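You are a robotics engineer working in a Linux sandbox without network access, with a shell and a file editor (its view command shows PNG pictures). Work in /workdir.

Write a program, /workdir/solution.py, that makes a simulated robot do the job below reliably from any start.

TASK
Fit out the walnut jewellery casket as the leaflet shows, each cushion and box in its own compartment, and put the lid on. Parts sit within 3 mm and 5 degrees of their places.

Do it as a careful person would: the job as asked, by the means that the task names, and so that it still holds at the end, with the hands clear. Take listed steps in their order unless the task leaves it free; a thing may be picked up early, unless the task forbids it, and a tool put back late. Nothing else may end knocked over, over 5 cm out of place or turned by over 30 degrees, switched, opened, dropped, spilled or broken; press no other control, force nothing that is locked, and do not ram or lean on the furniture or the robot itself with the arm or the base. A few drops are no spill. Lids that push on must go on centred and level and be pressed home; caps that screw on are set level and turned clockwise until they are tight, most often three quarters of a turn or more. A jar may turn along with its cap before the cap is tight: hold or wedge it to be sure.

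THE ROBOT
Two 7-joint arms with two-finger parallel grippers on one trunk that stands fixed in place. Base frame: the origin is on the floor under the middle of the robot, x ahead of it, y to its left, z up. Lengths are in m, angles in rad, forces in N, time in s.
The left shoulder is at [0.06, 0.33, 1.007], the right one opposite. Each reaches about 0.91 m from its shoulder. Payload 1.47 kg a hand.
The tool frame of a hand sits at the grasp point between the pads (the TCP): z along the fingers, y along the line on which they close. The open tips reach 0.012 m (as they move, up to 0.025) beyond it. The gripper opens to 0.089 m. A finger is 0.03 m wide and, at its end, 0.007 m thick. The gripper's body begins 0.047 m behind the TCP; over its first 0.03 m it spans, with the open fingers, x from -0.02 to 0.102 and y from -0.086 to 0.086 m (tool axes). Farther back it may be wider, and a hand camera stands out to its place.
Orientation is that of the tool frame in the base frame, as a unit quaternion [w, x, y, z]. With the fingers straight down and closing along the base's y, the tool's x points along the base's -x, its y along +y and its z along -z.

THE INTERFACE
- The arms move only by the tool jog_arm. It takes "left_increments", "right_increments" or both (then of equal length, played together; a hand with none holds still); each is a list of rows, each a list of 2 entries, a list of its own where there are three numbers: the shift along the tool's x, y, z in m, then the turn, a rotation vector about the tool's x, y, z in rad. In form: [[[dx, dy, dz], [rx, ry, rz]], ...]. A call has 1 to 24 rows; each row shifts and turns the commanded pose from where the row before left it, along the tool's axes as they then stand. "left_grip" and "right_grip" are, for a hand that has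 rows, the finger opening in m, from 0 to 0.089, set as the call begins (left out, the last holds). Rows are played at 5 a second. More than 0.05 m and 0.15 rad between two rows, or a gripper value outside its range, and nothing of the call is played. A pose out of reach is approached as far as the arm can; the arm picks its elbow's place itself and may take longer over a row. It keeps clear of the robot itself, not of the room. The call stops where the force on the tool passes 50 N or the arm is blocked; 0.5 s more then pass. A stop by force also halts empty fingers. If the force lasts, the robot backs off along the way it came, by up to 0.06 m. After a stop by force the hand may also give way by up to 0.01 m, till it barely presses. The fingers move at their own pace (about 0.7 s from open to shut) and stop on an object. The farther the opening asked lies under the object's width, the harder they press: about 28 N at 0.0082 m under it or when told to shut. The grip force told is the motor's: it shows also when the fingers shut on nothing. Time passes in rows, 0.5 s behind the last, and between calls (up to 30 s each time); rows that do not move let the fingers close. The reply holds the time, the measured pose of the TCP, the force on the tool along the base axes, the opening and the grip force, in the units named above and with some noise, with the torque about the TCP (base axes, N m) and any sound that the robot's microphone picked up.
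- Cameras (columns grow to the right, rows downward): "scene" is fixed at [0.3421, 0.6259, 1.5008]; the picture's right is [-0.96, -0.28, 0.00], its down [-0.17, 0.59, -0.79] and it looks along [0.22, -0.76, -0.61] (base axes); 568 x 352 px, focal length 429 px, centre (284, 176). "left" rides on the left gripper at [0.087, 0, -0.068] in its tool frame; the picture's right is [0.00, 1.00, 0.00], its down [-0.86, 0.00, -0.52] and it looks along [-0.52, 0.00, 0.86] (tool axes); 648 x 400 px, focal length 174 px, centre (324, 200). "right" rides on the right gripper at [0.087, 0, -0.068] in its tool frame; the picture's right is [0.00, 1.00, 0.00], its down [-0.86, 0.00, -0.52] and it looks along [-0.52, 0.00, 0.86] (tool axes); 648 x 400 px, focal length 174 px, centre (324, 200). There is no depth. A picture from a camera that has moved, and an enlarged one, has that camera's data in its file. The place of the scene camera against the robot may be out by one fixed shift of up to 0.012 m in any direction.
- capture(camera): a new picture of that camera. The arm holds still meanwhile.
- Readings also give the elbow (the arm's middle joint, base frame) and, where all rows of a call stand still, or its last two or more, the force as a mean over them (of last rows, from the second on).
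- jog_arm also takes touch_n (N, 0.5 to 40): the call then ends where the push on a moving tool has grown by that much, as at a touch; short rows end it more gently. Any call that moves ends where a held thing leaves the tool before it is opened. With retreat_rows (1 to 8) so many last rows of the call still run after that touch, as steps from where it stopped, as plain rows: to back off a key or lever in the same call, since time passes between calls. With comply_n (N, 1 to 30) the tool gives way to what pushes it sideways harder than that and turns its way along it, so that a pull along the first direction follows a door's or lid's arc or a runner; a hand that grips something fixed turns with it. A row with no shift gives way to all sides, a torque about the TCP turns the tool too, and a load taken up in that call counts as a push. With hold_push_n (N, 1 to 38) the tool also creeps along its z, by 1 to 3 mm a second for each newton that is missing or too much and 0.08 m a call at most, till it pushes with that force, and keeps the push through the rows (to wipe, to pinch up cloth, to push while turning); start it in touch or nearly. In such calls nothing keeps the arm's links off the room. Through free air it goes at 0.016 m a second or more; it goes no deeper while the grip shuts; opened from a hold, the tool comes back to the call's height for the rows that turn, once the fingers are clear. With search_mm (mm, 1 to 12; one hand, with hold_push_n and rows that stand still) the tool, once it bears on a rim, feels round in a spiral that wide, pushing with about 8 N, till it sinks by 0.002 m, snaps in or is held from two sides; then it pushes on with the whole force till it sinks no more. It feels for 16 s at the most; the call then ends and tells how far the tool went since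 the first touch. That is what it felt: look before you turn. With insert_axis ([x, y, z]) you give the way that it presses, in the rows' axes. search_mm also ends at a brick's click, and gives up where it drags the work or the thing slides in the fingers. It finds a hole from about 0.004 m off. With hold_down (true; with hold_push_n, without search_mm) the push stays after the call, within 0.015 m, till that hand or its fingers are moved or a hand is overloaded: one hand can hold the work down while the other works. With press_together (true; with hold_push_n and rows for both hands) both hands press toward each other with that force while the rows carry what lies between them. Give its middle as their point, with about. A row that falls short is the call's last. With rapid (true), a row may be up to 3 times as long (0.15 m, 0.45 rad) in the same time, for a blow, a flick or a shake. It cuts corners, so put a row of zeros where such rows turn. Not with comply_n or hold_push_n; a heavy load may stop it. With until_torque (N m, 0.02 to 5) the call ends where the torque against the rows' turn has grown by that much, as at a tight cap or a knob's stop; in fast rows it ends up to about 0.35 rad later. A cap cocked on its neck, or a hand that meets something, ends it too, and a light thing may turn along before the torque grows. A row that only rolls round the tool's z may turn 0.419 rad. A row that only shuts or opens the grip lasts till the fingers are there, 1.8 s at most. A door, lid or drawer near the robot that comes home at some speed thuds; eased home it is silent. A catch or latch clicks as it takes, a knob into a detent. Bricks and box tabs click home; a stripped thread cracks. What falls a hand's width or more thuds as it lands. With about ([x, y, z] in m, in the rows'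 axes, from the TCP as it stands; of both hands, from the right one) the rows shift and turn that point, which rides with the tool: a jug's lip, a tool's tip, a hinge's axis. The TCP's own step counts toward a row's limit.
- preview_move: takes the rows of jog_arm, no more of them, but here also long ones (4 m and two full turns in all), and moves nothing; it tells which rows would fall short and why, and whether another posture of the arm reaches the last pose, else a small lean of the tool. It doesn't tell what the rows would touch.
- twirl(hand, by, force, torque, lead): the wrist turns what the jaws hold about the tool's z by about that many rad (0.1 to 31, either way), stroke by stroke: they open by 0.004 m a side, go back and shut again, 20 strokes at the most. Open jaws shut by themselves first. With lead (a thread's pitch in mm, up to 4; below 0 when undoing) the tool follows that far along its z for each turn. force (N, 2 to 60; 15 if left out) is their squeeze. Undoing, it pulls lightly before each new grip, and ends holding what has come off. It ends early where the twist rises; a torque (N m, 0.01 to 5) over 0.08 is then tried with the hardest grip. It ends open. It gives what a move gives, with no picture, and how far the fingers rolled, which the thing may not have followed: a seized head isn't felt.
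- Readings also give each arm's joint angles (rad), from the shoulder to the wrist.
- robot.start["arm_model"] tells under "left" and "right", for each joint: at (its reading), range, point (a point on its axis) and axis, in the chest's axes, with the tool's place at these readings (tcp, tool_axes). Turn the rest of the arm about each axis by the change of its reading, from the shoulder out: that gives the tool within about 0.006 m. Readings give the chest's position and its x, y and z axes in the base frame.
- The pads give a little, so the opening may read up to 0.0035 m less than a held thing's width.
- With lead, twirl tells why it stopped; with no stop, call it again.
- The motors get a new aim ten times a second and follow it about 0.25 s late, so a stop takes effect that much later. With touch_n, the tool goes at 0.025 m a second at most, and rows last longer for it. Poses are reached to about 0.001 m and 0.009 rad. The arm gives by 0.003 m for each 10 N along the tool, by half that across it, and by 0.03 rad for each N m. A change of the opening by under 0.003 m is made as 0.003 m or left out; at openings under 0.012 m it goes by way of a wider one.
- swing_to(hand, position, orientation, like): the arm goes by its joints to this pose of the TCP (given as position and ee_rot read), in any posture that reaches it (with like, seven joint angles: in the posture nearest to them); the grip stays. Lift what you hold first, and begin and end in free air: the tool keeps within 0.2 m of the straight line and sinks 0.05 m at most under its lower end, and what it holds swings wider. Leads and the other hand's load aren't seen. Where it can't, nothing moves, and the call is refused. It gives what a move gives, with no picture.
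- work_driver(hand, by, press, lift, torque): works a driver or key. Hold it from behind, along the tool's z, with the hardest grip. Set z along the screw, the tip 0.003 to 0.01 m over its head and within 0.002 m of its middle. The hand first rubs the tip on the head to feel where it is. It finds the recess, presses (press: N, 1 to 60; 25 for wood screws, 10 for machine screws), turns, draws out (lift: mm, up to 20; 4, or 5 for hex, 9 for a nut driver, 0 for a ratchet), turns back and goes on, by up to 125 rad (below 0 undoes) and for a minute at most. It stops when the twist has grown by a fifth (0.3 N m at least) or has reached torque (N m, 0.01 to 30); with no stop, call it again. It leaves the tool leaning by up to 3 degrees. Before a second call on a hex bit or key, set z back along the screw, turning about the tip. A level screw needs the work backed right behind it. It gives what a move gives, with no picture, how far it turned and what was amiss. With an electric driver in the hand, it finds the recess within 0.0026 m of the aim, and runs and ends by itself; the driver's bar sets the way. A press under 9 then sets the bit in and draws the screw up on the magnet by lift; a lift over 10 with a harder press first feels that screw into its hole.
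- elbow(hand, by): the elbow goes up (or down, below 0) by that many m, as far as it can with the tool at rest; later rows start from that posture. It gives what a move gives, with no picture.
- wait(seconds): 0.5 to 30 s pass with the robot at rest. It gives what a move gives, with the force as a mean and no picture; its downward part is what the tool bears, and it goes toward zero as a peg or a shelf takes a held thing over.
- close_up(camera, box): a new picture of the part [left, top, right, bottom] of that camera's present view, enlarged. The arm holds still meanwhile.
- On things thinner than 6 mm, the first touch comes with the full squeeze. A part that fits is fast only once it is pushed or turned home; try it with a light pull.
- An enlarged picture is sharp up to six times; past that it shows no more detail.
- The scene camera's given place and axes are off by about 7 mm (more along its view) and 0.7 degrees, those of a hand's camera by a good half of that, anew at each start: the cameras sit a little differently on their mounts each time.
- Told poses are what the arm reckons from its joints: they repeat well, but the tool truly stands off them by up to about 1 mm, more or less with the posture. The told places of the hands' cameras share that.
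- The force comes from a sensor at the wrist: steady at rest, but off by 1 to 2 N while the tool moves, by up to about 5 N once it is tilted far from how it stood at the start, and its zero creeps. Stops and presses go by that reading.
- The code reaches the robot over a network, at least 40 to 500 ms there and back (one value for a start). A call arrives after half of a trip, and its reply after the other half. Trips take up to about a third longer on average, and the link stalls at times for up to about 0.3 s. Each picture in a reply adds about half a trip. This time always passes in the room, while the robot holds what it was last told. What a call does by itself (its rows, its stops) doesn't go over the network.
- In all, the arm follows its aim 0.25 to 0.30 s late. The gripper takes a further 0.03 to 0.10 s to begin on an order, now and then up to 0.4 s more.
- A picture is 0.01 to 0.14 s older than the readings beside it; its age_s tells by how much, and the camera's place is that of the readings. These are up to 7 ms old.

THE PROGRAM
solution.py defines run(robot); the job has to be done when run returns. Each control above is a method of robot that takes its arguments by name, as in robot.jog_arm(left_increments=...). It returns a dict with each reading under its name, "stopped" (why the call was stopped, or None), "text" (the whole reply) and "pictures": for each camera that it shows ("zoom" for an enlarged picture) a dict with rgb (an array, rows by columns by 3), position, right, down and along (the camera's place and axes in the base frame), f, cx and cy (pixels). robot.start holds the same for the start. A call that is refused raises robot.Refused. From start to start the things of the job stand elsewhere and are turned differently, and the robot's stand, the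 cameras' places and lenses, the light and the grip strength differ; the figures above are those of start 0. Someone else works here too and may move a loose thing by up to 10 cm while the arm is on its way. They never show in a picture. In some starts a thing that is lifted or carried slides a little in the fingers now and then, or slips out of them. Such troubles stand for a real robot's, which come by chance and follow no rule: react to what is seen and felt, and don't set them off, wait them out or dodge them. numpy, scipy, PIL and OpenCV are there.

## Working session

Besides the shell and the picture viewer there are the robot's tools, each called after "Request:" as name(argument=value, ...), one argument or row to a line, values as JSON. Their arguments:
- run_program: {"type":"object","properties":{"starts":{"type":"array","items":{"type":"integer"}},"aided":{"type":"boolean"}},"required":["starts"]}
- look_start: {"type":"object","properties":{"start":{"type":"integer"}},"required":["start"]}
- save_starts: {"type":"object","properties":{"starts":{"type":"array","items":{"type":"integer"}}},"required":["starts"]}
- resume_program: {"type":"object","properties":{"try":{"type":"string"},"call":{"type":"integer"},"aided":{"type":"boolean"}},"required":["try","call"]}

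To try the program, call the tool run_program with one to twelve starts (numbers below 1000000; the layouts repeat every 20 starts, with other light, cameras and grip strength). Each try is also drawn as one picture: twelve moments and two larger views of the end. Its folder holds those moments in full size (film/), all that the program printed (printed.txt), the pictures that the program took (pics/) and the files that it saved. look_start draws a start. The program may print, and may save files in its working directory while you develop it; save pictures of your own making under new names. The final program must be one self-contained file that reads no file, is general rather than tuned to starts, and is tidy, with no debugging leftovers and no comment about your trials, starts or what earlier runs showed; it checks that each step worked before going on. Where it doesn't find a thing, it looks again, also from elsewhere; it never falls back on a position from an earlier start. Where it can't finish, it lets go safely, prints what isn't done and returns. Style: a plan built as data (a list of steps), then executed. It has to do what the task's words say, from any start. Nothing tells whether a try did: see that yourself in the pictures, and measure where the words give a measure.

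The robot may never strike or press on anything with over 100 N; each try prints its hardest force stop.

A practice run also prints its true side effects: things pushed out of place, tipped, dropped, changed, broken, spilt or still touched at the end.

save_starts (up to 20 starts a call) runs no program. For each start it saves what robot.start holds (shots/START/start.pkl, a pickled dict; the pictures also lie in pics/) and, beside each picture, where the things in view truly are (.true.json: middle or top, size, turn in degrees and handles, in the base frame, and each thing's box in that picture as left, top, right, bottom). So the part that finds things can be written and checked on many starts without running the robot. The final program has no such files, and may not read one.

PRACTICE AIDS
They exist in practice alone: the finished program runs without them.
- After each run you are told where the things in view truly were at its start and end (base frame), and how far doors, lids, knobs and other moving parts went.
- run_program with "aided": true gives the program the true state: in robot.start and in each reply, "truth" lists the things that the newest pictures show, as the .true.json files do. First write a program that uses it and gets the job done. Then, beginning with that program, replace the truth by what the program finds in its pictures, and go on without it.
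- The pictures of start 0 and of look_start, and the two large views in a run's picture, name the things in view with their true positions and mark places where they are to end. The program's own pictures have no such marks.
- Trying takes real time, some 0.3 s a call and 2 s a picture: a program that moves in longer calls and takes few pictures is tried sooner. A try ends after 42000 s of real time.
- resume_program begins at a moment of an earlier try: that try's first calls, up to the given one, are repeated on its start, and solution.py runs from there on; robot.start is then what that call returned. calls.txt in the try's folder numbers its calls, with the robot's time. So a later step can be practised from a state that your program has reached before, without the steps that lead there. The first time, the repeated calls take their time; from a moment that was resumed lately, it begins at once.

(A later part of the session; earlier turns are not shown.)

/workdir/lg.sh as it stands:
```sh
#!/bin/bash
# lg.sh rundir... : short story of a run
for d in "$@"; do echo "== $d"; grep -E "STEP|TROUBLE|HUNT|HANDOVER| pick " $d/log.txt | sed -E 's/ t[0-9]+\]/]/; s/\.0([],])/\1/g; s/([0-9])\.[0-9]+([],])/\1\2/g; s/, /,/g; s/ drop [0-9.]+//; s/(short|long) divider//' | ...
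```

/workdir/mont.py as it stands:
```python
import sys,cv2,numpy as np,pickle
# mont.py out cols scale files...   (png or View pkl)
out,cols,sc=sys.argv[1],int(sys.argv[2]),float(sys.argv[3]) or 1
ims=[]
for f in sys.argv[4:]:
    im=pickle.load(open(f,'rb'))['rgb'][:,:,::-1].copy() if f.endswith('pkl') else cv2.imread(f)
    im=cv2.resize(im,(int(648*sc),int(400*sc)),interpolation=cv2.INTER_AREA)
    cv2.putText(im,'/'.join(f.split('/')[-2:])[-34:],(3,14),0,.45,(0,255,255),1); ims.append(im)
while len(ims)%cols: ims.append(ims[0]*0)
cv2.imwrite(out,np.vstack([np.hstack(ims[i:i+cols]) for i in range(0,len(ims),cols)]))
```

Request:
run_program(
  starts=[147,148,149,151],
)

```text
start 147: the program ran to its end; ended at 1501 s after 784 calls; force stops 0; side effects: none; picture: runs/021_start147/film.png
truly, at the start (base frame, m): long divider middle [0.688, -0.098, 0.844], turned -86.0 degrees; short divider middle [0.634, -0.067, 0.844], turned -86.0 degrees; short divider middle [0.579, -0.071, 0.844], turned -86.0 degrees; short divider middle [0.524, -0.075, 0.844], turned -86.0 degrees; ring cushion middle [0.532, -0.18, 0.844], turned -86.0 degrees; ring cushion middle [0.603, -0.25, 0.844], turned -120.0 degrees; ring cushion middle [0.708, -0.257, 0.844], turned 57.0 degrees; ring cushion middle [0.519, -0.277, 0.844], turned 33.0 degrees; enamel earring box middle [0.475, 0.433, 0.844], turned 4.0 degrees; enamel earring box middle [0.482, 0.338, 0.844], turned 4.0 degrees; enamel earring box middle [0.489, 0.243, 0.844], turned 4.0 degrees; glazed casket lid middle [0.595, 0.407, 0.847], turned -86.0 degrees; walnut jewellery casket middle [0.603, 0.151, 0.851], turned -86.0 degrees; casket work board middle [0.582, 0.12, 0.828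], turned -86.0 degrees
truly, at the end (base frame, m): long divider middle [0.605, 0.152, 0.85], turned -86.0 degrees; short divider middle [0.609, 0.102, 0.85], turned -176.0 degrees; short divider middle [0.601, 0.202, 0.85], turned 4.0 degrees; short divider middle [0.605, 0.152, 0.85], turned -176.0 degrees; ring cushion middle [0.63, 0.229, 0.85], turned -85.0 degrees; ring cushion middle [0.567, 0.224, 0.85], turned -85.0 degrees; ring cushion middle [0.579, 0.074, 0.85], turned 94.0 degrees; ring cushion middle [0.641, 0.08, 0.85], turned 94.0 degrees; enamel earring box middle [0.635, 0.179, 0.85], turned -86.0 degrees; enamel earring box middle [0.637, 0.128, 0.85], turned 95.0 degrees; enamel earring box middle [0.572, 0.175, 0.85], turned 94.0 degrees; glazed casket lid middle [0.604, 0.152, 0.885], turned -86.0 degrees; rose face cloth middle [0.635, -0.496, 0.82], its own corners [[0.755, -0.623, 0.82], [0.763, -0.384, 0.82], [0.521, -0.374, 0.82], [0.514, -0.613, 0.82]], 100% lying open; walnut jewellery casket middle [0.604, 0.152, 0.851], turned -86.0 degrees; wide middle drawer middle [0.579, 0.315, 0.714], slid to 0.0 (shut 0.0, open 0.24)
truly, parts that move: wide middle drawer slides from 0 (shut) to 240 (open) mm: 0 at the start, 0 to 0 on the way, 0 at the end; roller drawer slides from 0 (shut) to 240 (open) mm: 0 at the start, 0 to 0 on the way, 0 at the end; curling wand switch turns from 0 (shut) to 50 (open) degrees: -0 at the start, -0 to -0 on the way, -0 at the end
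blue cushion, back right: DROP at 0.43
blue cushion, front right: DROP at 0.39
red cushion, back left: DROP at 0.69
red cushion, front left: DROP at 0.76
teal box, front, second from the left: DROP at 0.52
yellow box, back, third from the left: the yellow box is not between the fingers
yellow box, back, third from the left: DROP at 0.36
yellow box, back, third from the left: the yellow box is not where it was
white box, back, second from the left: DROP at 0.14
lid, on the rim: DROP at 0.10
The casket is fitted out and its lid is on.

start 148: the program ran to its end; ended at 2013 s after 961 calls; force stops 0; side effects: none; picture: runs/021_start148/film.png
truly, at the start (base frame, m): long divider middle [0.7, -0.127, 0.849], turned -86.0 degrees; short divider middle [0.645, -0.096, 0.849], turned -86.0 degrees; short divider middle [0.591, -0.1, 0.849], turned -86.0 degrees; short divider middle [0.536, -0.103, 0.849], turned -86.0 degrees; ring cushion middle [0.543, -0.208, 0.848], turned -86.0 degrees; ring cushion middle [0.745, -0.297, 0.846], turned 61.0 degrees; ring cushion middle [0.633, -0.202, 0.848], turned -86.0 degrees; ring cushion middle [0.532, -0.321, 0.847], turned 42.0 degrees; enamel earring box middle [0.483, 0.473, 0.849], turned 100.0 degrees; enamel earring box middle [0.482, 0.346, 0.849], turned 75.0 degrees; enamel earring box middle [0.503, 0.215, 0.849], turned 4.0 degrees; glazed casket lid middle [0.61, 0.378, 0.852], turned -86.0 degrees; walnut jewellery casket middle [0.617, 0.123, 0.856], turned -86.0 degrees; casket work board middle [0.595, 0.091, 0.832], turned -86.0 degrees
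truly, at the end (base frame, m): long divider middle [0.617, 0.122, 0.855], turned -86.0 degrees; short divider middle [0.621, 0.073, 0.855], turned -176.0 degrees; short divider middle [0.614, 0.172, 0.855], turned 4.0 degrees; short divider middle [0.618, 0.122, 0.855], turned -176.0 degrees; ring cushion middle [0.581, 0.195, 0.854], turned 94.0 degrees; ring cushion middle [0.643, 0.2, 0.854], turned 94.0 degrees; ring cushion middle [0.592, 0.044, 0.854], turned 94.0 degrees; ring cushion middle [0.653, 0.05, 0.854], turned 94.0 degrees; enamel earring box middle [0.647, 0.149, 0.855], turned 94.0 degrees; enamel earring box middle [0.649, 0.099, 0.855], turned -86.0 degrees; enamel earring box middle [0.585, 0.145, 0.855], turned -86.0 degrees; glazed casket lid middle [0.618, 0.122, 0.89], turned -86.0 degrees; rose face cloth middle [0.643, -0.525, 0.824], its own corners [[0.763, -0.653, 0.825], [0.772, -0.414, 0.825], [0.53, -0.402, 0.825], [0.521, -0.641, 0.825]], 100% lying open
truly, parts that move: wide middle drawer slides from 0 (shut) to 240 (open) mm: 0 at the start, 0 to 0 on the way, 0 at the end; curling wand switch turns from 0 (shut) to 50 (open) degrees: -0 at the start, -0 to -0 on the way, -0 at the end; clip drawer slides from 0 (shut) to 240 (open) mm: 0 at the start, 0 to 0 on the way, 0 at the end; roller drawer slides from 0 (shut) to 240 (open) mm: 0 at the start, 0 to 0 on the way, 0 at the end
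long divider, lengthwise: the right arm was stopped: stopped in row 7 (right hand): the held thing l
blue cushion, back right: DROP at 0.96
blue cushion, front right: DROP at 0.88
red cushion, back left: DROP at 0.26
red cushion, front left: DROP at 0.92
teal box, front, second from the left: DROP at 0.78
teal box, front, second from the left: the teal box does not show in the fingers
teal box, front, second from the left: the right arm fell short of its aim
teal box, front, second from the left: the right arm fell short of its aim
teal box, front, second from the left: the right arm fell short of its aim
teal box, front, second from the left: the right arm fell short of its aim
yellow box, back, third from the left: DROP at 0.55
yellow box, back, third from the left: the fingers did not close on the yellow box
yellow box, back, third from the left: the yellow box is not where it was
white box, back, second from the left: DROP at 0.55
lid, on the rim: the lid is not where it was
lid, on the rim: DROP at 0.12
The casket is fitted out and its lid is on.

start 149: the program ran to its end; ended at 1501 s after 734 calls; force stops 0; side effects: none; picture: runs/021_start149/film.png
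truly, at the start (base frame, m): long divider middle [0.646, -0.279, 0.842], turned -96.0 degrees; short divider middle [0.597, -0.239, 0.842], turned -96.0 degrees; short divider middle [0.543, -0.234, 0.842], turned -96.0 degrees; short divider middle [0.488, -0.228, 0.842], turned -96.0 degrees; ring cushion middle [0.477, -0.333, 0.842], turned -96.0 degrees; ring cushion middle [0.544, -0.428, 0.842], turned -50.0 degrees; ring cushion middle [0.674, -0.435, 0.837], turned 143.0 degrees; ring cushion middle [0.47, -0.404, 0.842], turned -96.0 degrees; enamel earring box middle [0.529, 0.28, 0.842], turned -6.0 degrees; enamel earring box middle [0.528, 0.37, 0.84], turned 62.0 degrees; enamel earring box middle [0.516, 0.156, 0.842], turned 38.0 degrees; glazed casket lid middle [0.642, 0.234, 0.845], turned -96.0 degrees; walnut jewellery casket middle [0.606, -0.019, 0.849], turned -96.0 degrees; casket work board middle [0.579, -0.046, 0.825], turned -96.0 degrees; rose face cloth middle [0.523, -0.662, 0.818], its own corners [[0.619, -0.808, 0.818], [0.669, -0.574, 0.818], [0.433, -0.522, 0.818], [0.383, -0.756, 0.818]], 100% lying open
truly, at the end (base frame, m): long divider middle [0.606, -0.019, 0.848], turned -96.0 degrees; short divider middle [0.602, -0.068, 0.848], turned 174.0 degrees; short divider middle [0.612, 0.031, 0.848], turned 174.0 degrees; short divider middle [0.606, -0.019, 0.848], turned 174.0 degrees; ring cushion middle [0.645, 0.053, 0.848], turned -96.0 degrees; ring cushion middle [0.583, 0.059, 0.848], turned -95.0 degrees; ring cushion middle [0.567, -0.09, 0.848], turned -94.0 degrees; ring cushion middle [0.63, -0.098, 0.848], turned -96.0 degrees; enamel earring box middle [0.641, 0.002, 0.848], turned -96.0 degrees;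 enamel earring box middle [0.635, -0.046, 0.848], turned -96.0 degrees; enamel earring box middle [0.577, 0.009, 0.848], turned -96.0 degrees; glazed casket lid middle [0.606, -0.02, 0.883], turned -96.0 degrees; rose face cloth middle [0.523, -0.662, 0.818], its own corners [[0.619, -0.808, 0.818], [0.669, -0.574, 0.818], [0.433, -0.522, 0.818], [0.383, -0.756, 0.818]], 100% lying open; roller drawer middle [0.561, -0.354, 0.693], slid to 0.0 (shut 0.0, open 0.24)
truly, parts that move: roller drawer slides from 0 (shut) to 240 (open) mm: 0 at the start, 0 to 0 on the way, 0 at the end; wide middle drawer slides from 0 (shut) to 240 (open) mm: 0 at the start, 0 to 0 on the way, 0 at the end; curling wand switch turns from 0 (shut) to 50 (open) degrees: -0 at the start, -0 to -0 on the way, -0 at the end
blue cushion, back right: DROP at 0.79
blue cushion, front right: DROP at 0.74
red cushion, back left: DROP at 0.42
red cushion, front left: DROP at 0.19
teal box, front, second from the left: DROP at 0.18
yellow box, back, third from the left: DROP at 0.26
white box, back, second from the left: DROP at 0.54
lid, on the rim: DROP at 0.43
The casket is fitted out and its lid is on.

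start 151: the program ran to its end; ended at 1641 s after 805 calls; force stops 0; side effects: none; picture: runs/021_start151/film.png
truly, at the start (base frame, m): long divider middle [0.71, -0.347, 0.84], turned -94.0 degrees; short divider middle [0.661, -0.308, 0.84], turned -94.0 degrees; short divider middle [0.606, -0.304, 0.84], turned -94.0 degrees; short divider middle [0.551, -0.3, 0.84], turned -94.0 degrees; ring cushion middle [0.543, -0.404, 0.839], turned -94.0 degrees; ring cushion middle [0.61, -0.498, 0.839], turned -72.0 degrees; ring cushion middle [0.633, -0.411, 0.839], turned -94.0 degrees; ring cushion middle [0.538, -0.476, 0.839], turned -94.0 degrees; enamel earring box middle [0.576, 0.301, 0.837], turned -36.0 degrees; enamel earring box middle [0.555, 0.094, 0.84], turned 173.0 degrees; enamel earring box middle [0.565, 0.02, 0.84], turned -4.0 degrees; glazed casket lid middle [0.694, 0.166, 0.843], turned -94.0 degrees; walnut jewellery casket middle [0.664, -0.088, 0.847], turned -94.0 degrees; casket work board middle [0.638, -0.116, 0.823], turned -94.0 degrees; wide middle drawer middle [0.665, 0.078, 0.709], slid to 0.0 (shut 0.0, open 0.24)
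truly, at the end (base frame, m): long divider middle [0.665, -0.087, 0.846], turned -94.0 degrees; short divider middle [0.662, -0.137, 0.846], turned 176.0 degrees; short divider middle [0.669, -0.037, 0.846], turned 176.0 degrees; ring cushion middle [0.64, -0.011, 0.845], turned -94.0 degrees; ring cushion middle [0.702, -0.014, 0.845], turned -95.0 degrees; ring cushion middle [0.628, -0.159, 0.845], turned -94.0 degrees; ring cushion middle [0.69, -0.164, 0.845], turned -94.0 degrees; enamel earring box middle [0.698, -0.064, 0.846], turned -94.0 degrees; enamel earring box middle [0.695, -0.115, 0.846], turned -94.0 degrees; enamel earring box middle [0.635, -0.061, 0.846], turned 85.0 degrees; glazed casket lid middle [0.665, -0.087, 0.881], turned -94.0 degrees
truly, parts that move: wide middle drawer slides from 0 (shut) to 240 (open) mm: 0 at the start, 0 to 0 on the way, 0 at the end; roller drawer slides from 0 (shut) to 240 (open) mm: 0 at the start, 0 to 0 on the way, 0 at the end; curling wand switch turns from 0 (shut) to 50 (open) degrees: -0 at the start, -0 to -0 on the way, -0 at the end
blue cushion, back right: DROP at 0.34
blue cushion, front right: DROP at 0.48
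red cushion, back left: DROP at 0.87
red cushion, front left: DROP at 0.49
teal box, front, second from the left: DROP at 0.62
teal box, front, second from the left: the right arm was stopped: stopped in row 5 (right hand): the
yellow box, back, third from the left: the yellow box is not where it was
yellow box, back, third from the left: DROP at 0.40
white box, back, second from the left: DROP at 0.61
lid, on the rim: DROP at 0.63
The casket is fitted out and its lid is on.
```

```bash
cd /workdir && ./lg.sh runs/021_start148 | sed -n '/STEP teal/,/STEP white/p' | cut -c1-115; grep -B3 "fell short" runs/021_start148/log.txt | cut -c1-140; grep -B4 "yellow box is not" runs/021_start1{47,48,51}/log.txt | grep -E "fit|TROU" | cut -c10-150; grep -B5 "row 5" runs/021_start151/log.txt | grep -B5 "left the tool" | cut -c1-170 | head -8
```

```text
[c530] STEP teal box,front,second from the left
[c535]  pick teal box[-108,100,0,0,0,90] left at [0,0,47] head -105 lean 0 w 0.0128 0.0268
[c549] TROUBLE DROP at 0.78
[c560]  HUNT 173 teal box ([-31,23,28],'yaw',177,'tilt',75)
[c574]  HUNT 179 teal box ([-31,23,28],'yaw',177,'tilt',75)
[c574]  HANDOVER [-42,-51,105,144,-5,-1] [-47,-108,94,-102,110,32]
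[c575]  pick teal box[-31,32,26,-3,-108,141] left at [-0,-42,10] head 180 lean 0 w 0.0195 0.0335
[c590]  pick teal box[-40,-65,65,-11,-82,153] right at [-0,-1,50] head 90 lean 20 w 0.0128 0.0268
[c610] TROUBLE the teal box does not show in the fingers
[c618] TROUBLE the right arm fell short of its aim
[c619] TROUBLE the right arm fell short of its aim
[c620] TROUBLE the right arm fell short of its aim
[c621] TROUBLE the right arm fell short of its aim
[c631]  pick teal box[-108,9,0,0,0,3] left at [0,0,47] head -105 lean 0 w 0.0128 0.0268
[c662] STEP yellow box,back,third from the left
[c666]  pick yellow box[-120,232,0,0,0,161] left at [0,0,47] head 105 lean 0 w 0.0128 0.0268
[c679] TROUBLE DROP at 0.55
[c690]  HUNT 209 yellow box ([-3,124,21],'yaw',179,'tilt',91)
[c702]  HUNT 215 yellow box ([-3,124,22],'yaw',179,'tilt',90)
[c702]  HANDOVER [-50,-52,95,108,-80,28] [-39,-107,104,-132,-9,-4]
[c704]  pick yellow box[-3,133,22,-1,-127,126] left at [-0,-32,3] head 90 lean 0 w 0.0555 0.0695
[c718]  pick yellow box[-54,-74,73,-31,64,-163] right at [1,0,50] head -165 lean 20 w 0.0128 0.0268
[c727] TROUBLE the fingers did not close on the yellow box
[c744]  HUNT 225 yellow box ([-115,-75,21],'yaw',-60,'tilt',90)
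[c756]  HUNT 231 yellow box ([-115,-75,21],'yaw',120,'tilt',90)
[c756]  HANDOVER [-49,105,97,87,118,-57] [-40,54,102,-132,-9,-4]
[c758]  pick yellow box[-107,-70,21,-53,-91,91] left at [-0,-32,10] head -90 lean 0 w 0.0555 0.0695
[c760] TROUBLE the yellow box is not where it was
[c769]  HUNT 236 yellow box ([-115,-75,21],'yaw',120,'tilt',90)
[c769]  HANDOVER [-49,-54,96,108,-85,37] [-40,-105,103,-132,-13,-14]
[c770]  pick yellow box[-123,-80,21,52,91,91] left at [-0,32,10] head -90 lean 0 w 0.0555 0.0695
[c785]  pick yellow box[-51,-72,68,42,13,5] right at [-1,-0,50] head 15 lean 20 w 0.0128 0.0268
[c812] STEP white box,back,second from the left
[c614 t1313]    q right [0.9, 1.0, -0.1, 0.7, -0.1, 1.7, 2.3]
[c615 t1318]    stop right stopped in row 20 (right hand): the force on the tool changed by as much as was asked; the commanded pose now lie
[c615 t1318]   feel True left [2.74, -0.71, -6.01] F [0.3, 0.3, 0.5] T [-0.05, 0.06, -0.02] part [-75.96, -15.56, -4.42, -0.15, 0.07, 179.97
[c618 t1322] TROUBLE the right arm fell short of its aim
[c619 t1324] TROUBLE the right arm fell short of its aim
[c620 t1325] TROUBLE the right arm fell short of its aim
[c621 t1326] TROUBLE the right arm fell short of its aim
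start147/log.txt-[c543 t1034]     fit [179]  q0.96 s0.89 [-0.27, -0.08, -0.26, 0.03, -0.04, 0.01]
start147/log.txt-[c547 t1039]     fit [180]  q0.13 s0.81 [-0.87, -4.35, -0.31, -0.03, 0.01, -1.14]
start147/log.txt:[c547 t1039] TROUBLE the yellow box is not between the fingers
start147/log.txt-[c592 t1128]     fit [195]  q0.54 s1.00 [0.5, -0.47, 0.22, -0.38, 0.02, 0.25]
start147/log.txt:[c592 t1128] TROUBLE the yellow box is not where it was
start148/log.txt-[c760 t1613]     fit [235]  q0.52 s1.00 [0.01, -0.19, 0.47, 0.25, 0.02, -0.03]
start148/log.txt:[c760 t1613] TROUBLE the yellow box is not where it was
start151/log.txt-[c576 t1144]     fit [195]  q0.15 s0.79 [-0.07, -1.05, -0.02, 0.0, -0.0, 0.51]
start151/log.txt:[c576 t1144] TROUBLE the yellow box is not where it was
[c499 t968]    q right [-0.0, 0.8, 0.8, 1.2, -0.4, 1.3, -0.1]
[c500 t968]     fit [171]  q0.91 s0.80 [-0.16, 0.23, -0.11, 0.06, -0.05, 0.21]
[c503 t974]   feel False left [0.04, 0.49, -0.07] F [0.0, -0.4, -0.6] T [0.06, 0.0, -0.02]
[c504 t974]     fit [172]  q0.88 s0.75 [-0.02, -0.17, -0.16, 0.08, -0.01, 0.01]
[c506 t978]  picked gap 0.0128 21.7 F [0.3, -0.3, -0.5]
[c507 t979]    stop right stopped in row 5 (right hand): the held thing left the tool; the commanded pose is now the measured one [] F [0.1, -0.4, -0.7] gap 0.0041
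[c507 t979] TROUBLE the right arm was stopped: stopped in row 5 (right hand): the held thing left the tool; the commanded pose is now the measured one
```

```bash
cd /workdir && R=runs/021_start148; awk '/c590.*pick/,/c622/' $R/log.txt | grep -v "fit \[1.., " | cut -c1-150 | head -30;  awk '/c590.*pick/,/c622/' $R/log.txt | grep "fit \[1.., " | sort -k6 | tail -3 | cut -c1-120; awk '/c717/,/c728/' $R/log.txt | grep -v "fit \[2.., " | cut -c1-150; python mont.py v/a.png 4 0.6 $R/f187.jpg $R/f188.jpg $R/f189.jpg $R/f190.jpg $R/f223.jpg $R/f224.jpg $R/f235.jpg runs/021_start147/f195.jpg
```

```text
[c590 t1251]  pick teal box[-40, -65, 65, -11, -82, 153] right at [-0.0, -1.0, 50.0] head 90 lean 20 w 0.0128 0.0268 drop 0.0
[c593 t1259]    square right [-0.3, -0.8, 0.0, 2.4, 0.1, 1.4, -0.3]
[c594 t1264]    q right [-0.1, 0.3, 0.6, 1.9, 0.6, 0.6, 1.6]
[c595 t1264]     fit [187]  q0.72 s0.52 [0.66, -0.79, 1.17, 0.41, 1.76, -1.65]
[c598 t1270]   feel False left [0.35, 0.1, -0.28] F [-0.8, -1.2, 1.1] T [-0.07, -0.14, -0.08] part [-12.66, 13.74, 13.02, -57.69, 89.87, -55.17]
[c599 t1270]     fit [188]  q0.59 s0.59 [0.28, 0.01, -0.19, 0.2, 0.09, -0.29]
[c601 t1274]  picked gap 0.0131 23.9 F [1.0, -2.7, 0.7]
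[c605 t1284]    square left [-0.3, -0.8, 0.0, 2.4, 0.1, 1.4, -0.3]
[c607 t1295]    q right [0.1, 0.9, 0.9, 1.1, -0.5, 1.1, -0.8]
[c608 t1298]    q left [-0.1, -0.6, -0.3, 2.7, 0.5, 0.7, -0.5]
[c609 t1298]     fit [189] casket q0.93 s0.57 [0.12, -0.89, 0.06, -0.15, 0.01, 0.05]
[c610 t1298]     fit [190] casket q0.93 s0.48 [-0.39, 0.56, 0.01, -0.02, -0.06, 0.1]
[c610 t1298] TROUBLE the teal box does not show in the fingers
[c614 t1313]    q right [0.9, 1.0, -0.1, 0.7, -0.1, 1.7, 2.3]
[c615 t1318]    stop right stopped in row 20 (right hand): the force on the tool changed by as much as was asked; the commanded pose now lies on the r
[c615 t1318]   feel True left [2.74, -0.71, -6.01] F [0.3, 0.3, 0.5] T [-0.05, 0.06, -0.02] part [-75.96, -15.56, -4.42, -0.15, 0.07, 179.97]
[c618 t1322] TROUBLE the right arm fell short of its aim
[c619 t1324] TROUBLE the right arm fell short of its aim
[c620 t1325] TROUBLE the right arm fell short of its aim
[c621 t1326] TROUBLE the right arm fell short of its aim
[c623 t1333]    square right [-0.3, -0.8, 0.0, 2.4, 0.1, 1.4, -0.3]
[c624 t1337]    q left [-0.1, -0.2, 0.6, 2.3, 0.0, 0.6, 0.3]
[c626 t1339]    q left [-0.2, -0.1, 0.6, 2.2, -0.1, 0.6, 0.3]
[c627 t1339]  scan [191, 192] 3s teal box[-107, 9, 0, 0, 0, 2]
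[c628 t1346]    q left [0.0, -0.5, 0.6, 2.7, 0.2, 0.4, 0.2]
[c630 t1349]    q left [-0.5, -0.4, 1.0, 2.5, -0.0, 0.6, 0.9]
[c631 t1349]  scan [193, 194] 1s teal box[-108, 9, 0, 0, 0, 3]
[c631 t1349]  pick teal box[-108, 9, 0, 0, 0, 3] left at [0.0, 0.0, 47.0] head -105 lean 0 w 0.0128 0.0268 drop 0.0
[c633 t1358]    q left [0.3, 0.1, 0.1, 2.0, -0.0, 1.0, -1.3]
[c634 t1358]     fit [195]  q0.87 s0.88 [-0.08, -0.2, -0.36, -0.03, 0.04, 0.14]
[c645 t1377]     fit [197, 198]  q0.86 s0.85 [0.1, 0.08, 0.38, -0.03, 0.04, 0.01]
[c651 t1383]     fit [199, 200]  q0.87 s0.84 [-0.01, -0.0, 0.01, 0.02, 0.02, 0.02]
[c651 t1383]     fit [199, 200]  q0.88 s0.84 [-0.1, 0.04, 0.06, -0.01, 0.03, 0.11]
[c717 t1514]     fit [222] casket q0.89 s0.36 [-2.62, 0.65, -1.0, -0.12, -0.03, 0.23]
[c717 t1514]   held vs goal [-0.41, -0.95, 1.38, 0.95, 0.11, 0.25] slip [-0.3, 0.22, 0.66, 0.88, 0.32, 0.1]
[c718 t1519]    q right [0.1, 0.4, 0.1, 1.6, 0.8, 1.1, -0.4]
[c718 t1519]  pick yellow box[-54, -74, 73, -31, 64, -163] right at [1.0, 0.0, 50.0] head -165 lean 20 w 0.0128 0.0268 drop 0.0
[c719 t1520]    q right [0.2, 0.4, 0.2, 1.7, 0.9, 1.0, -0.4]
[c720 t1520]     fit [223]  q0.74 s0.67 [0.73, 0.74, -0.65, -0.0, -0.09, 0.28]
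[c723 t1526]   feel False left [-0.03, -0.39, -0.29] F [-1.1, -0.5, 0.2] T [-0.02, -0.18, -0.15] part [-6.9, -3.08, 19.73, -47.33, -63.33, 89.82]
[c724 t1526]     fit [224]  q0.69 s0.61 [0.02, -0.36, -0.08, -0.06, 0.03, 0.04]
[c727 t1532] TROUBLE the fingers did not close on the yellow box
[c733 t1549]    q left [0.3, 0.3, 0.3, 1.9, -0.1, 1.0, -1.9]
[c734 t1554]    stop left stopped in row 20 (left hand): the force on the tool changed by as much as was asked; the commanded pose now lies on the row
[c734 t1554]   feel True left [-0.35, -0.65, -5.65] F [0.1, 0.6, 0.1] T [-0.09, 0.08, 0.0] part [32.67, 35.91, -52.77, -50.03, 72.52, -11.44]
[c737 t1563]    q left [0.3, -0.3, 0.6, 2.4, -0.1, 0.6, 0.6]
[c739 t1567]    q left [0.4, -0.7, 0.3, 2.8, 0.0, 0.6, 0.4]
[c741 t1569]    q left [0.2, -0.3, 0.3, 2.5, -0.1, 0.5, 0.4]
[c743 t1572]    q left [0.2, -0.1, 0.5, 2.2, -0.3, 0.6, 0.6]
[c744 t1572]  HUNT 225 yellow box ([-115.0, -75.0, 21.0], 'yaw', -60, 'tilt', 90)
[c745 t1580]    q left [0.2, -0.4, 0.4, 2.5, -0.1, 0.6, 0.4]
[c747 t1583]    q left [0.1, -0.3, 0.2, 2.4, -0.1, 0.6, 0.3]
[c749 t1588]    q left [0.3, -0.3, 0.6, 2.5, -0.2, 0.5, 0.7]
[c751 t1591]    q left [0.4, -0.6, 0.3, 2.8, 0.0, 0.5, 0.4]
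[c753 t1594]    q left [0.2, -0.3, 0.3, 2.5, -0.1, 0.4, 0.4]
[c755 t1597]    q left [0.2, -0.0, 0.5, 2.3, -0.4, 0.5, 0.7]
[c756 t1597]  HUNT 231 yellow box ([-115.0, -75.0, 21.0], 'yaw', 120, 'tilt', 90)
[c756 t1597]  HANDOVER [-49.62, 105.4, 97.29, 87.4, 118.39, -57.28] [-40.38, 54.6, 102.71, -132.05, -9.28, -4.28]
[c758 t1608]    square left [-0.3, -0.8, 0.0, 2.4, 0.1, 1.4, -0.3]
[c758 t1608]  pick yellow box[-107, -70, 21, -53, -91, 91] left at [-0.0, -32.0, 10.0] head -90 lean 0 w 0.0555 0.0695 drop 0.0
[c759 t1613]    q left [-0.1, 0.3, 0.8, 1.9, -0.3, 1.0, 1.4]
[c760 t1613]     fit [235]  q0.52 s1.00 [0.01, -0.19, 0.47, 0.25, 0.02, -0.03]
[c760 t1613] TROUBLE the yellow box is not where it was
[c762 t1619]    q left [0.1, -0.3, 0.8, 2.5, 0.0, 0.5, 0.5]
[c764 t1622]    q left [0.2, -0.7, 0.5, 2.8, 0.2, 0.6, 0.3]
[c766 t1624]    q left [-0.0, -0.3, 0.6, 2.5, 0.0, 0.4, 0.3]
[c768 t1627]    q left [-0.1, -0.0, 0.8, 2.3, -0.3, 0.5, 0.7]
[c769 t1627]  HUNT 236 yellow box ([-115.0, -75.0, 21.0], 'yaw', 120, 'tilt', 90)
[c769 t1627]  HANDOVER [-49.13, -54.64, 96.35, 108.12, -85.57, 37.68] [-40.87, -105.36, 103.65, -132.34, -13.79, -14.33]
[c770 t1638]  pick yellow box[-123, -80, 21, 52, 91, 91] left at [-0.0, 32.0, 10.0] head -90 lean 0 w 0.0555 0.0695 drop 0.0
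[c771 t1642]    q left [0.0, 0.3, 0.6, 1.9, -0.2, 1.0, 1.3]
[c772 t1642]     fit [240]  q0.72 s1.00 [0.26, -0.13, 0.25, 0.0, -0.01, 0.02]
[c775 t1648]   feel False left [0.27, -0.36, 0.28] F [0.4, 0.2, 0.1] T [-0.04, 0.07, -0.02]
[c776 t1648]     fit [241]  q0.70 s1.00 [-0.35, -0.03, -0.04, -0.06, -0.04, -0.03]
[c778 t1652]  picked gap 0.0557 22.5 F [0.6, 0.1, 0.7]
[c781 t1663]    q left [-0.4, 0.3, 0.7, 2.0, 0.9, 0.8, -1.6]
[c782 t1667]    q right [0.0, -0.5, 0.3, 2.6, 0.7, 0.5, -0.2]
[c783 t1667]     fit [242] casket q0.87 s0.28 [-0.34, -0.5, -0.19, -0.04, 0.02, 0.1]
[c784 t1667]     fit [243] casket q0.93 s0.37 [-2.29, 0.41, -0.93, -0.13, -0.01, 0.22]
[c784 t1667]   held vs goal [0.05, 0.22, -0.17, -0.27, 0.02, 0.05] slip [0.13, 0.6, -0.02, -0.36, -0.04, -0.21]
[c785 t1672]    q right [0.1, 0.3, 0.2, 1.8, 0.9, 1.0, -0.5]
[c785 t1672]  pick yellow box[-51, -72, 68, 42, 13, 5] right at [-1.0, -0.0, 50.0] head 15 lean 20 w 0.0128 0.0268 drop 0.0
[c786 t1674]    q right [0.2, 0.3, 0.2, 1.8, 1.0, 0.9, -0.6]
[c787 t1674]     fit [244]  q0.96 s0.65 [-0.83, 0.16, -0.26, 0.04, 0.04, 0.11]
[c790 t1680]   feel False left [0.13, 0.37, 0.89] F [-1.0, -0.8, 0.4] T [-0.01, -0.17, -0.14] part [0.25, 0.5, 15.81, 48.05, 63.08, 89.91]
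[c791 t1680]     fit [245]  q0.87 s0.58 [0.26, -0.1, -0.23, 0.07, -0.06, -0.05]
[c793 t1684]  picked gap 0.0128 23.3 F [-0.7, -1.0, 0.4]
[c797 t1695]    square left [-0.3, -0.8, 0.0, 2.4, 0.1, 1.4, -0.3]
[c798 t1699]    q right [0.8, 0.7, -0.2, 1.2, 0.0, 0.9, 0.3]
[c799 t1702]    q left [-0.1, -0.7, -0.2, 2.7, 0.5, 0.7, -0.5]
[c800 t1702]     fit [246] casket q0.90 s0.50 [-0.51, -0.96, -0.35, -0.13, 0.11, 0.13]
[c801 t1702]     fit [247] casket q0.93 s0.44 [-0.07, 0.28, 0.07, -0.02, -0.04, 0.11]
[c801 t1702]   held vs goal [-0.62, 0.35, 55.21, -0.41, 0.26, -0.47] slip [-0.07, 0.37, 0.23, -0.09, 0.38, -0.42]
[c806 t1709]     fit [248] casket q0.90 s0.47 [-0.64, -1.05, -0.13, -0.15, 0.14, 0.13]
[c807 t1709]     fit [249] casket q0.93 s0.45 [-0.07, 0.32, -0.02, -0.02, -0.04, 0.12]
[c807 t1709]   held vs goal [-0.13, -0.42, 40.61, 0.26, -0.1, 0.07] slip [-0.04, 0.44, 0.11, -0.07, 0.32, -0.34]
[c808 t1715]   feel False left [0.07, -0.27, -2.86] F [-0.4, -0.5, 3.3] T [-0.13, 0.06, 0.03] part [-1.17, 0.1, 0.2, 0.1, 0.22, 0.17]
[c811 t1718]     fit [250] casket q0.92 s0.48 [-0.39, -1.04, -0.29, -0.15, 0.14, 0.13]
[c812 t1718]     fit [251] casket q0.93 s0.51 [-0.04, 0.33, -0.04, -0.02, -0.05, 0.13]
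[c812 t1718]   lies [-1.07, -0.45, -0.04, -0.99, 0.1, 0.31]
[c812 t1718] STEP white box, back, second from the left
[c813 t1722]    q left [-0.4, -0.8, 0.0, 2.9, 0.2, 0.5, -0.3]
[c815 t1725]    q left [-0.8, -0.4, 0.5, 2.7, 0.0, 0.4, 0.4]
[c816 t1725]  scan [252, 253] 0s white box[-111, 358, 0, 0, 0, 6]
[c816 t1725]  pick white box[-111, 358, 0, 0, 0, 6] left at [0.0, 0.0, 47.0] head 75 lean 0 w 0.0128 0.0268 drop 0.0
[c817 t1730]    q left [-1.0, -0.0, 0.7, 2.2, 0.0, 0.9, 1.1]
[c818 t1730]     fit [254]  q0.84 s0.88 [0.12, 0.09, -0.21, 0.01, 0.0, 0.08]
[c821 t1736]   feel False left [0.36, -0.22, 0.62] F [0.4, 0.3, 0.0] T [-0.03, 0.04, 0.01]
[c822 t1736]     fit [255]  q0.86 s0.78 [-0.07, 0.05, 0.01, 0.04, -0.01, -0.02]
[c824 t1739]  picked gap 0.0128 18.5 F [0.6, 0.5, -0.2]
[c827 t1748]    square right [-0.3, -0.8, 0.0, 2.4, 0.1, 1.4, -0.3]
[c831 t1756] TROUBLE DROP at 0.55
[c835 t1766]    q left [-0.3, -0.5, 0.5, 2.6, 0.3, 0.6, -0.1]
[c837 t1770]    q left [-0.4, -0.6, 0.3, 2.7, 0.3, 0.6, -0.2]
[c839 t1772]    q left [-0.5, -0.2, 0.4, 2.4, 0.1, 0.5, -0.1]
[c841 t1775]    q left [-0.4, -0.1, 0.6, 2.3, 0.0, 0.5, 0.1]
[c842 t1775]  HUNT 256 white box ([-16.0, 208.0, 22.0], 'yaw', -1, 'tilt', 1)
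[c843 t1785]    q left [-0.1, -0.5, 0.7, 2.5, 0.3, 0.6, 0.2]
[c845 t1788]    q left [-0.3, -0.3, 0.6, 2.4, 0.2, 0.5, 0.1]
[c847 t1791]    q left [-0.2, -0.6, 0.4, 2.7, 0.3, 0.5, -0.1]
[c849 t1794]    q left [-0.4, -0.6, 0.2, 2.8, 0.3, 0.5, -0.3]
[c851 t1797]    q left [-0.9, -0.2, 0.8, 2.4, -0.2, 0.5, 0.8]
[c853 t1800]    q left [-0.8, -0.2, 1.1, 2.3, -0.2, 0.6, 0.9]
[c854 t1800]  HUNT 262 white box ([-16.0, 208.0, 22.0], 'yaw', 179, 'tilt', 0)
[c854 t1800]  pick white box[-16, 208, 12, 0, 0, 179] left at [0.0, 0.0, 47.0] head 90 lean 0 w 0.0128 0.0268 drop 0.0
[c856 t1813]    q left [-0.0, 0.2, 0.0, 1.9, -0.0, 1.0, -1.5]
[c857 t1813]     fit [266]  q1.00 s0.86 [-0.36, 0.27, 0.12, -0.06, -0.02, -0.03]
[c860 t1819]   feel False left [-0.27, -0.25, 0.12] F [0.6, 0.2, 0.1] T [-0.03, 0.08, 0.0]
[c861 t1819]     fit [267]  q0.95 s0.78 [0.33, 0.24, -0.29, 0.01, -0.01, 0.0]
[c863 t1823]  picked gap 0.0128 24.1 F [0.3, 0.0, -0.1]
[c865 t1829]    q left [0.2, 0.5, 0.1, 1.4, -0.1, 1.2, -1.2]
[c866 t1833]    q right [0.1, -0.5, 0.2, 2.6, 0.6, 0.5, -0.2]
[c867 t1833]     fit [268] casket q0.93 s0.54 [0.21, -0.75, -0.12, -0.07, 0.01, 0.06]
[c868 t1833]     fit [269] casket q0.94 s0.44 [-2.53, 0.17, -0.84, -0.16, -0.04, 0.19]
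[c868 t1833]   held vs goal [0.71, -0.42, 53.97, -0.17, -0.05, -0.39] slip [-0.12, -0.66, -0.34, -0.17, -0.05, -0.22]
[c873 t1840]     fit [270] casket q0.88 s0.49 [-0.06, -0.72, -0.01, -0.06, 0.04, 0.09]
[c874 t1840]     fit [271] casket q0.94 s0.44 [-2.59, 0.15, -0.93, -0.17, -0.03, 0.18]
[c874 t1840]   held vs goal [0.2, -0.02, 41.7, -0.25, -0.02, 0.22] slip [-0.09, -0.66, -0.3, -0.33, -0.1, -0.1]
[c875 t1846]   feel False left [0.82, -0.18, -2.59] F [1.0, 0.0, 2.7] T [-0.05, 0.1, 0.0] part [-0.35, 0.94, 0.1, 0.16, 0.21, 0.22]
[c878 t1850]     fit [272] casket q0.93 s0.54 [0.05, -0.51, -0.14, -0.05, -0.02, 0.07]
[c879 t1850]     fit [273] casket q0.93 s0.52 [-2.6, 0.16, -0.95, -0.18, -0.01, 0.2]
[c879 t1850]   lies [-0.04, 0.63, -0.01, -1.08, -0.22, 0.23]
[c879 t1850] STEP lid, on the rim
[c880 t1857]    q left [-0.0, -0.2, 0.1, 2.5, -0.5, 0.6, 1.0]
[c882 t1860]    q left [-0.1, -0.0, 0.1, 2.3, -0.5, 0.5, 0.9]
[c883 t1860]  scan [274, 275] 0s lid[11, 255, 0, 0, 0, 0]
[c883 t1860]  pick lid[11, 255, 0, 0, 0, 0] left at [0.0, 0.0, 44.0] head 0 lean 0 w 0.022 0.036 drop 0.0
[c884 t1865]    q left [-0.2, 0.3, 0.1, 1.8, -0.0, 1.0, 0.0]
[c885 t1865]     fit [276]  q0.07 s0.87 [-0.05, -1.57, 0.01, 0.07, -0.03, -0.79]
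[c885 t1865] TROUBLE the lid is not where it was
[c887 t1870]    q left [-0.1, -0.2, 0.2, 2.5, -0.4, 0.5, 1.0]
[c889 t1873]    q left [-0.2, -0.0, 0.2, 2.3, -0.5, 0.5, 0.9]
[c890 t1873]  scan [277, 278] 0s lid[-74, 241, 0, 0, 0, 177]
[c890 t1873]  pick lid[-74, 241, 0, 0, 0, 177] left at [0.0, 0.0, 44.0] head 90 lean 0 w 0.022 0.036 drop 0.0
[c891 t1880]    q left [-0.2, 0.1, 0.1, 2.2, -0.0, 0.9, -1.6]
[c892 t1880]     fit [279]  q0.86 s0.80 [-0.08, -0.1, -0.2, 0.07, -0.1, 0.01]
[c895 t1886]   feel False left [-0.03, -0.63, 0.39] F [0.5, 0.3, -0.1] T [-0.05, 0.06, 0.01]
[c896 t1886]     fit [280]  q0.88 s0.71 [0.01, 0.02, 0.13, -0.06, -0.06, 0.05]
[c898 t1890]  picked gap 0.0221 27.7 F [0.8, 0.2, 0.0]
[c903 t1898] TROUBLE DROP at 0.12
[c907 t1908]    q left [-0.2, -0.9, 0.4, 2.8, 0.4, 0.7, -0.2]
[c909 t1911]    q left [-0.4, -0.9, 0.2, 2.8, 0.3, 0.7, -0.3]
[c911 t1914]    q left [-0.5, -0.4, 0.3, 2.6, 0.3, 0.5, -0.3]
[c913 t1917]    q left [-0.4, -0.4, 0.5, 2.6, 0.3, 0.5, -0.2]
[c914 t1917]  HUNT 281 lid ([-74.0, 241.0, 7.0], 'yaw', -3, 'tilt', 0)
[c915 t1929]    q left [-0.2, -0.5, 0.8, 2.5, 0.4, 0.6, 0.1]
[c917 t1932]    q left [-0.4, -0.4, 0.7, 2.4, 0.3, 0.6, 0.0]
[c919 t1936]    q left [-0.2, -0.9, 0.4, 2.9, 0.4, 0.6, -0.2]
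[c921 t1939]    q left [-0.4, -0.8, 0.2, 2.9, 0.3, 0.6, -0.4]
[c923 t1942]    q left [-0.4, -0.4, 0.2, 2.6, 0.3, 0.4, -0.3]
[c925 t1945]    q left [-0.4, -0.4, 0.5, 2.6, 0.3, 0.5, -0.2]
[c926 t1945]  HUNT 287 lid ([-74.0, 241.0, 7.0], 'yaw', -3, 'tilt', 0)
[c926 t1945]  pick lid[-74, 241, 0, 0, 0, -3] left at [0.0, 0.0, 44.0] head 0 lean 0 w 0.022 0.036 drop 0.0
[c927 t1956]    q left [-0.5, 0.1, 0.5, 2.2, -0.0, 0.9, -0.0]
[c928 t1956]     fit [291]  q0.88 s0.87 [0.35, 0.05, -0.29, -0.09, 0.26, 0.07]
[c931 t1962]   feel False left [-0.19, 0.64, 0.13] F [0.4, 0.3, -0.1] T [-0.03, 0.06, 0.0]
[c932 t1962]     fit [292]  q0.84 s0.82 [-0.14, -0.01, 0.01, -0.02, -0.02, 0.01]
[c934 t1965]  picked gap 0.0221 27.2 F [0.5, 0.6, 0.1]
[c936 t1972]    q left [-0.1, 0.5, 0.6, 1.5, -0.3, 1.2, 0.6]
[c937 t1972]     fit [293] casket q0.00 s0.00 [0.0, 0.0, 0.0, 0.0, 0.0, 0.0]
[c937 t1972]     fit [293]  q0.87 s0.83 [-0.26, 0.07, -0.46, -0.0, -0.17, -2.12]
[c937 t1972]     fit [293]  q0.86 s0.83 [-0.03, 0.04, -0.02, -0.0, -0.01, -0.02]
[c937 t1972]   held vs goal [-0.34, -0.29, 37.3, -0.23, -0.18, -1.91] slip [-0.29, 0.11, -0.48, -0.01, -0.18, -2.14]
[c942 t1979]     fit [294] casket q0.00 s0.00 [0.0, 0.0, 0.0, 0.0, 0.0, 0.0]
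[c942 t1979]     fit [294]  q0.93 s0.83 [-0.13, -0.47, 0.55, -0.01, -0.09, 0.02]
[c942 t1979]     fit [294]  q0.93 s0.83 [-0.0, 0.0, -0.0, -0.01, 0.0, 0.0]
[c942 t1979]   held vs goal [0.03, -0.82, 9.35, -0.13, -0.15, 0.41] slip [-0.44, -0.35, 0.06, -0.03, -0.27, -2.12]
[c947 t1985]     fit [295] casket q0.00 s0.00 [0.0, 0.0, 0.0, 0.0, 0.0, 0.0]
[c947 t1985]     fit [295]  q0.93 s0.83 [0.17, 0.42, -0.32, 0.0, -0.02, 0.02]
[c947 t1985]     fit [295]  q0.93 s0.83 [-0.0, 0.01, -0.0, -0.01, 0.0, 0.0]
[c947 t1985]   held vs goal [0.27, 0.8, 8.42, -0.14, -0.16, 0.43] slip [-0.27, 0.06, -0.26, -0.03, -0.28, -2.1]
[c952 t1992]     fit [296] casket q0.00 s0.00 [0.0, 0.0, 0.0, 0.0, 0.0, 0.0]
[c952 t1992]     fit [296]  q0.91 s0.83 [-0.07, -0.17, 0.15, 0.05, 0.02, 0.09]
[c952 t1992]     fit [296]  q0.92 s0.83 [-0.0, -0.1, -0.0, 0.05, -0.0, -0.01]
[c952 t1992]   held vs goal [-0.11, 0.32, 8.87, 0.3, 0.08, -0.07] slip [-0.35, -0.2, -0.11, 0.06, -0.26, -2.02]
[c953 t1995]    stop left stopped in row 6 (left hand): the force on the tool changed by as much as was asked; the commanded pose now lies on the row'
[c953 t1995]   feel True left [-0.46, -0.02, -2.97] F [0.4, 0.3, -1.9] T [-0.06, 0.04, 0.01] part [-0.51, 0.06, 0.47, 0.07, 0.08, 0.27]
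[c957 t2004]    stop left stopped in row 15 (left hand): the force on the tool changed by as much as was asked; the commanded pose now lies on the row
[c957 t2004]   feel True left [0.02, 0.02, -29.31] F [0.6, 0.4, 0.1] T [-0.06, 0.07, 0.0]
[c959 t2005]     fit [297] casket q0.00 s0.00 [0.0, 0.0, 0.0, 0.0, 0.0, 0.0]
[c959 t2005]     fit [297]  q0.96 s0.88 [0.3, -0.3, 0.4, -0.1, 0.05, 0.02]
[c959 t2005]   lies [0.3, -0.3, 0.4, -0.1, 0.05, 0.02]
```

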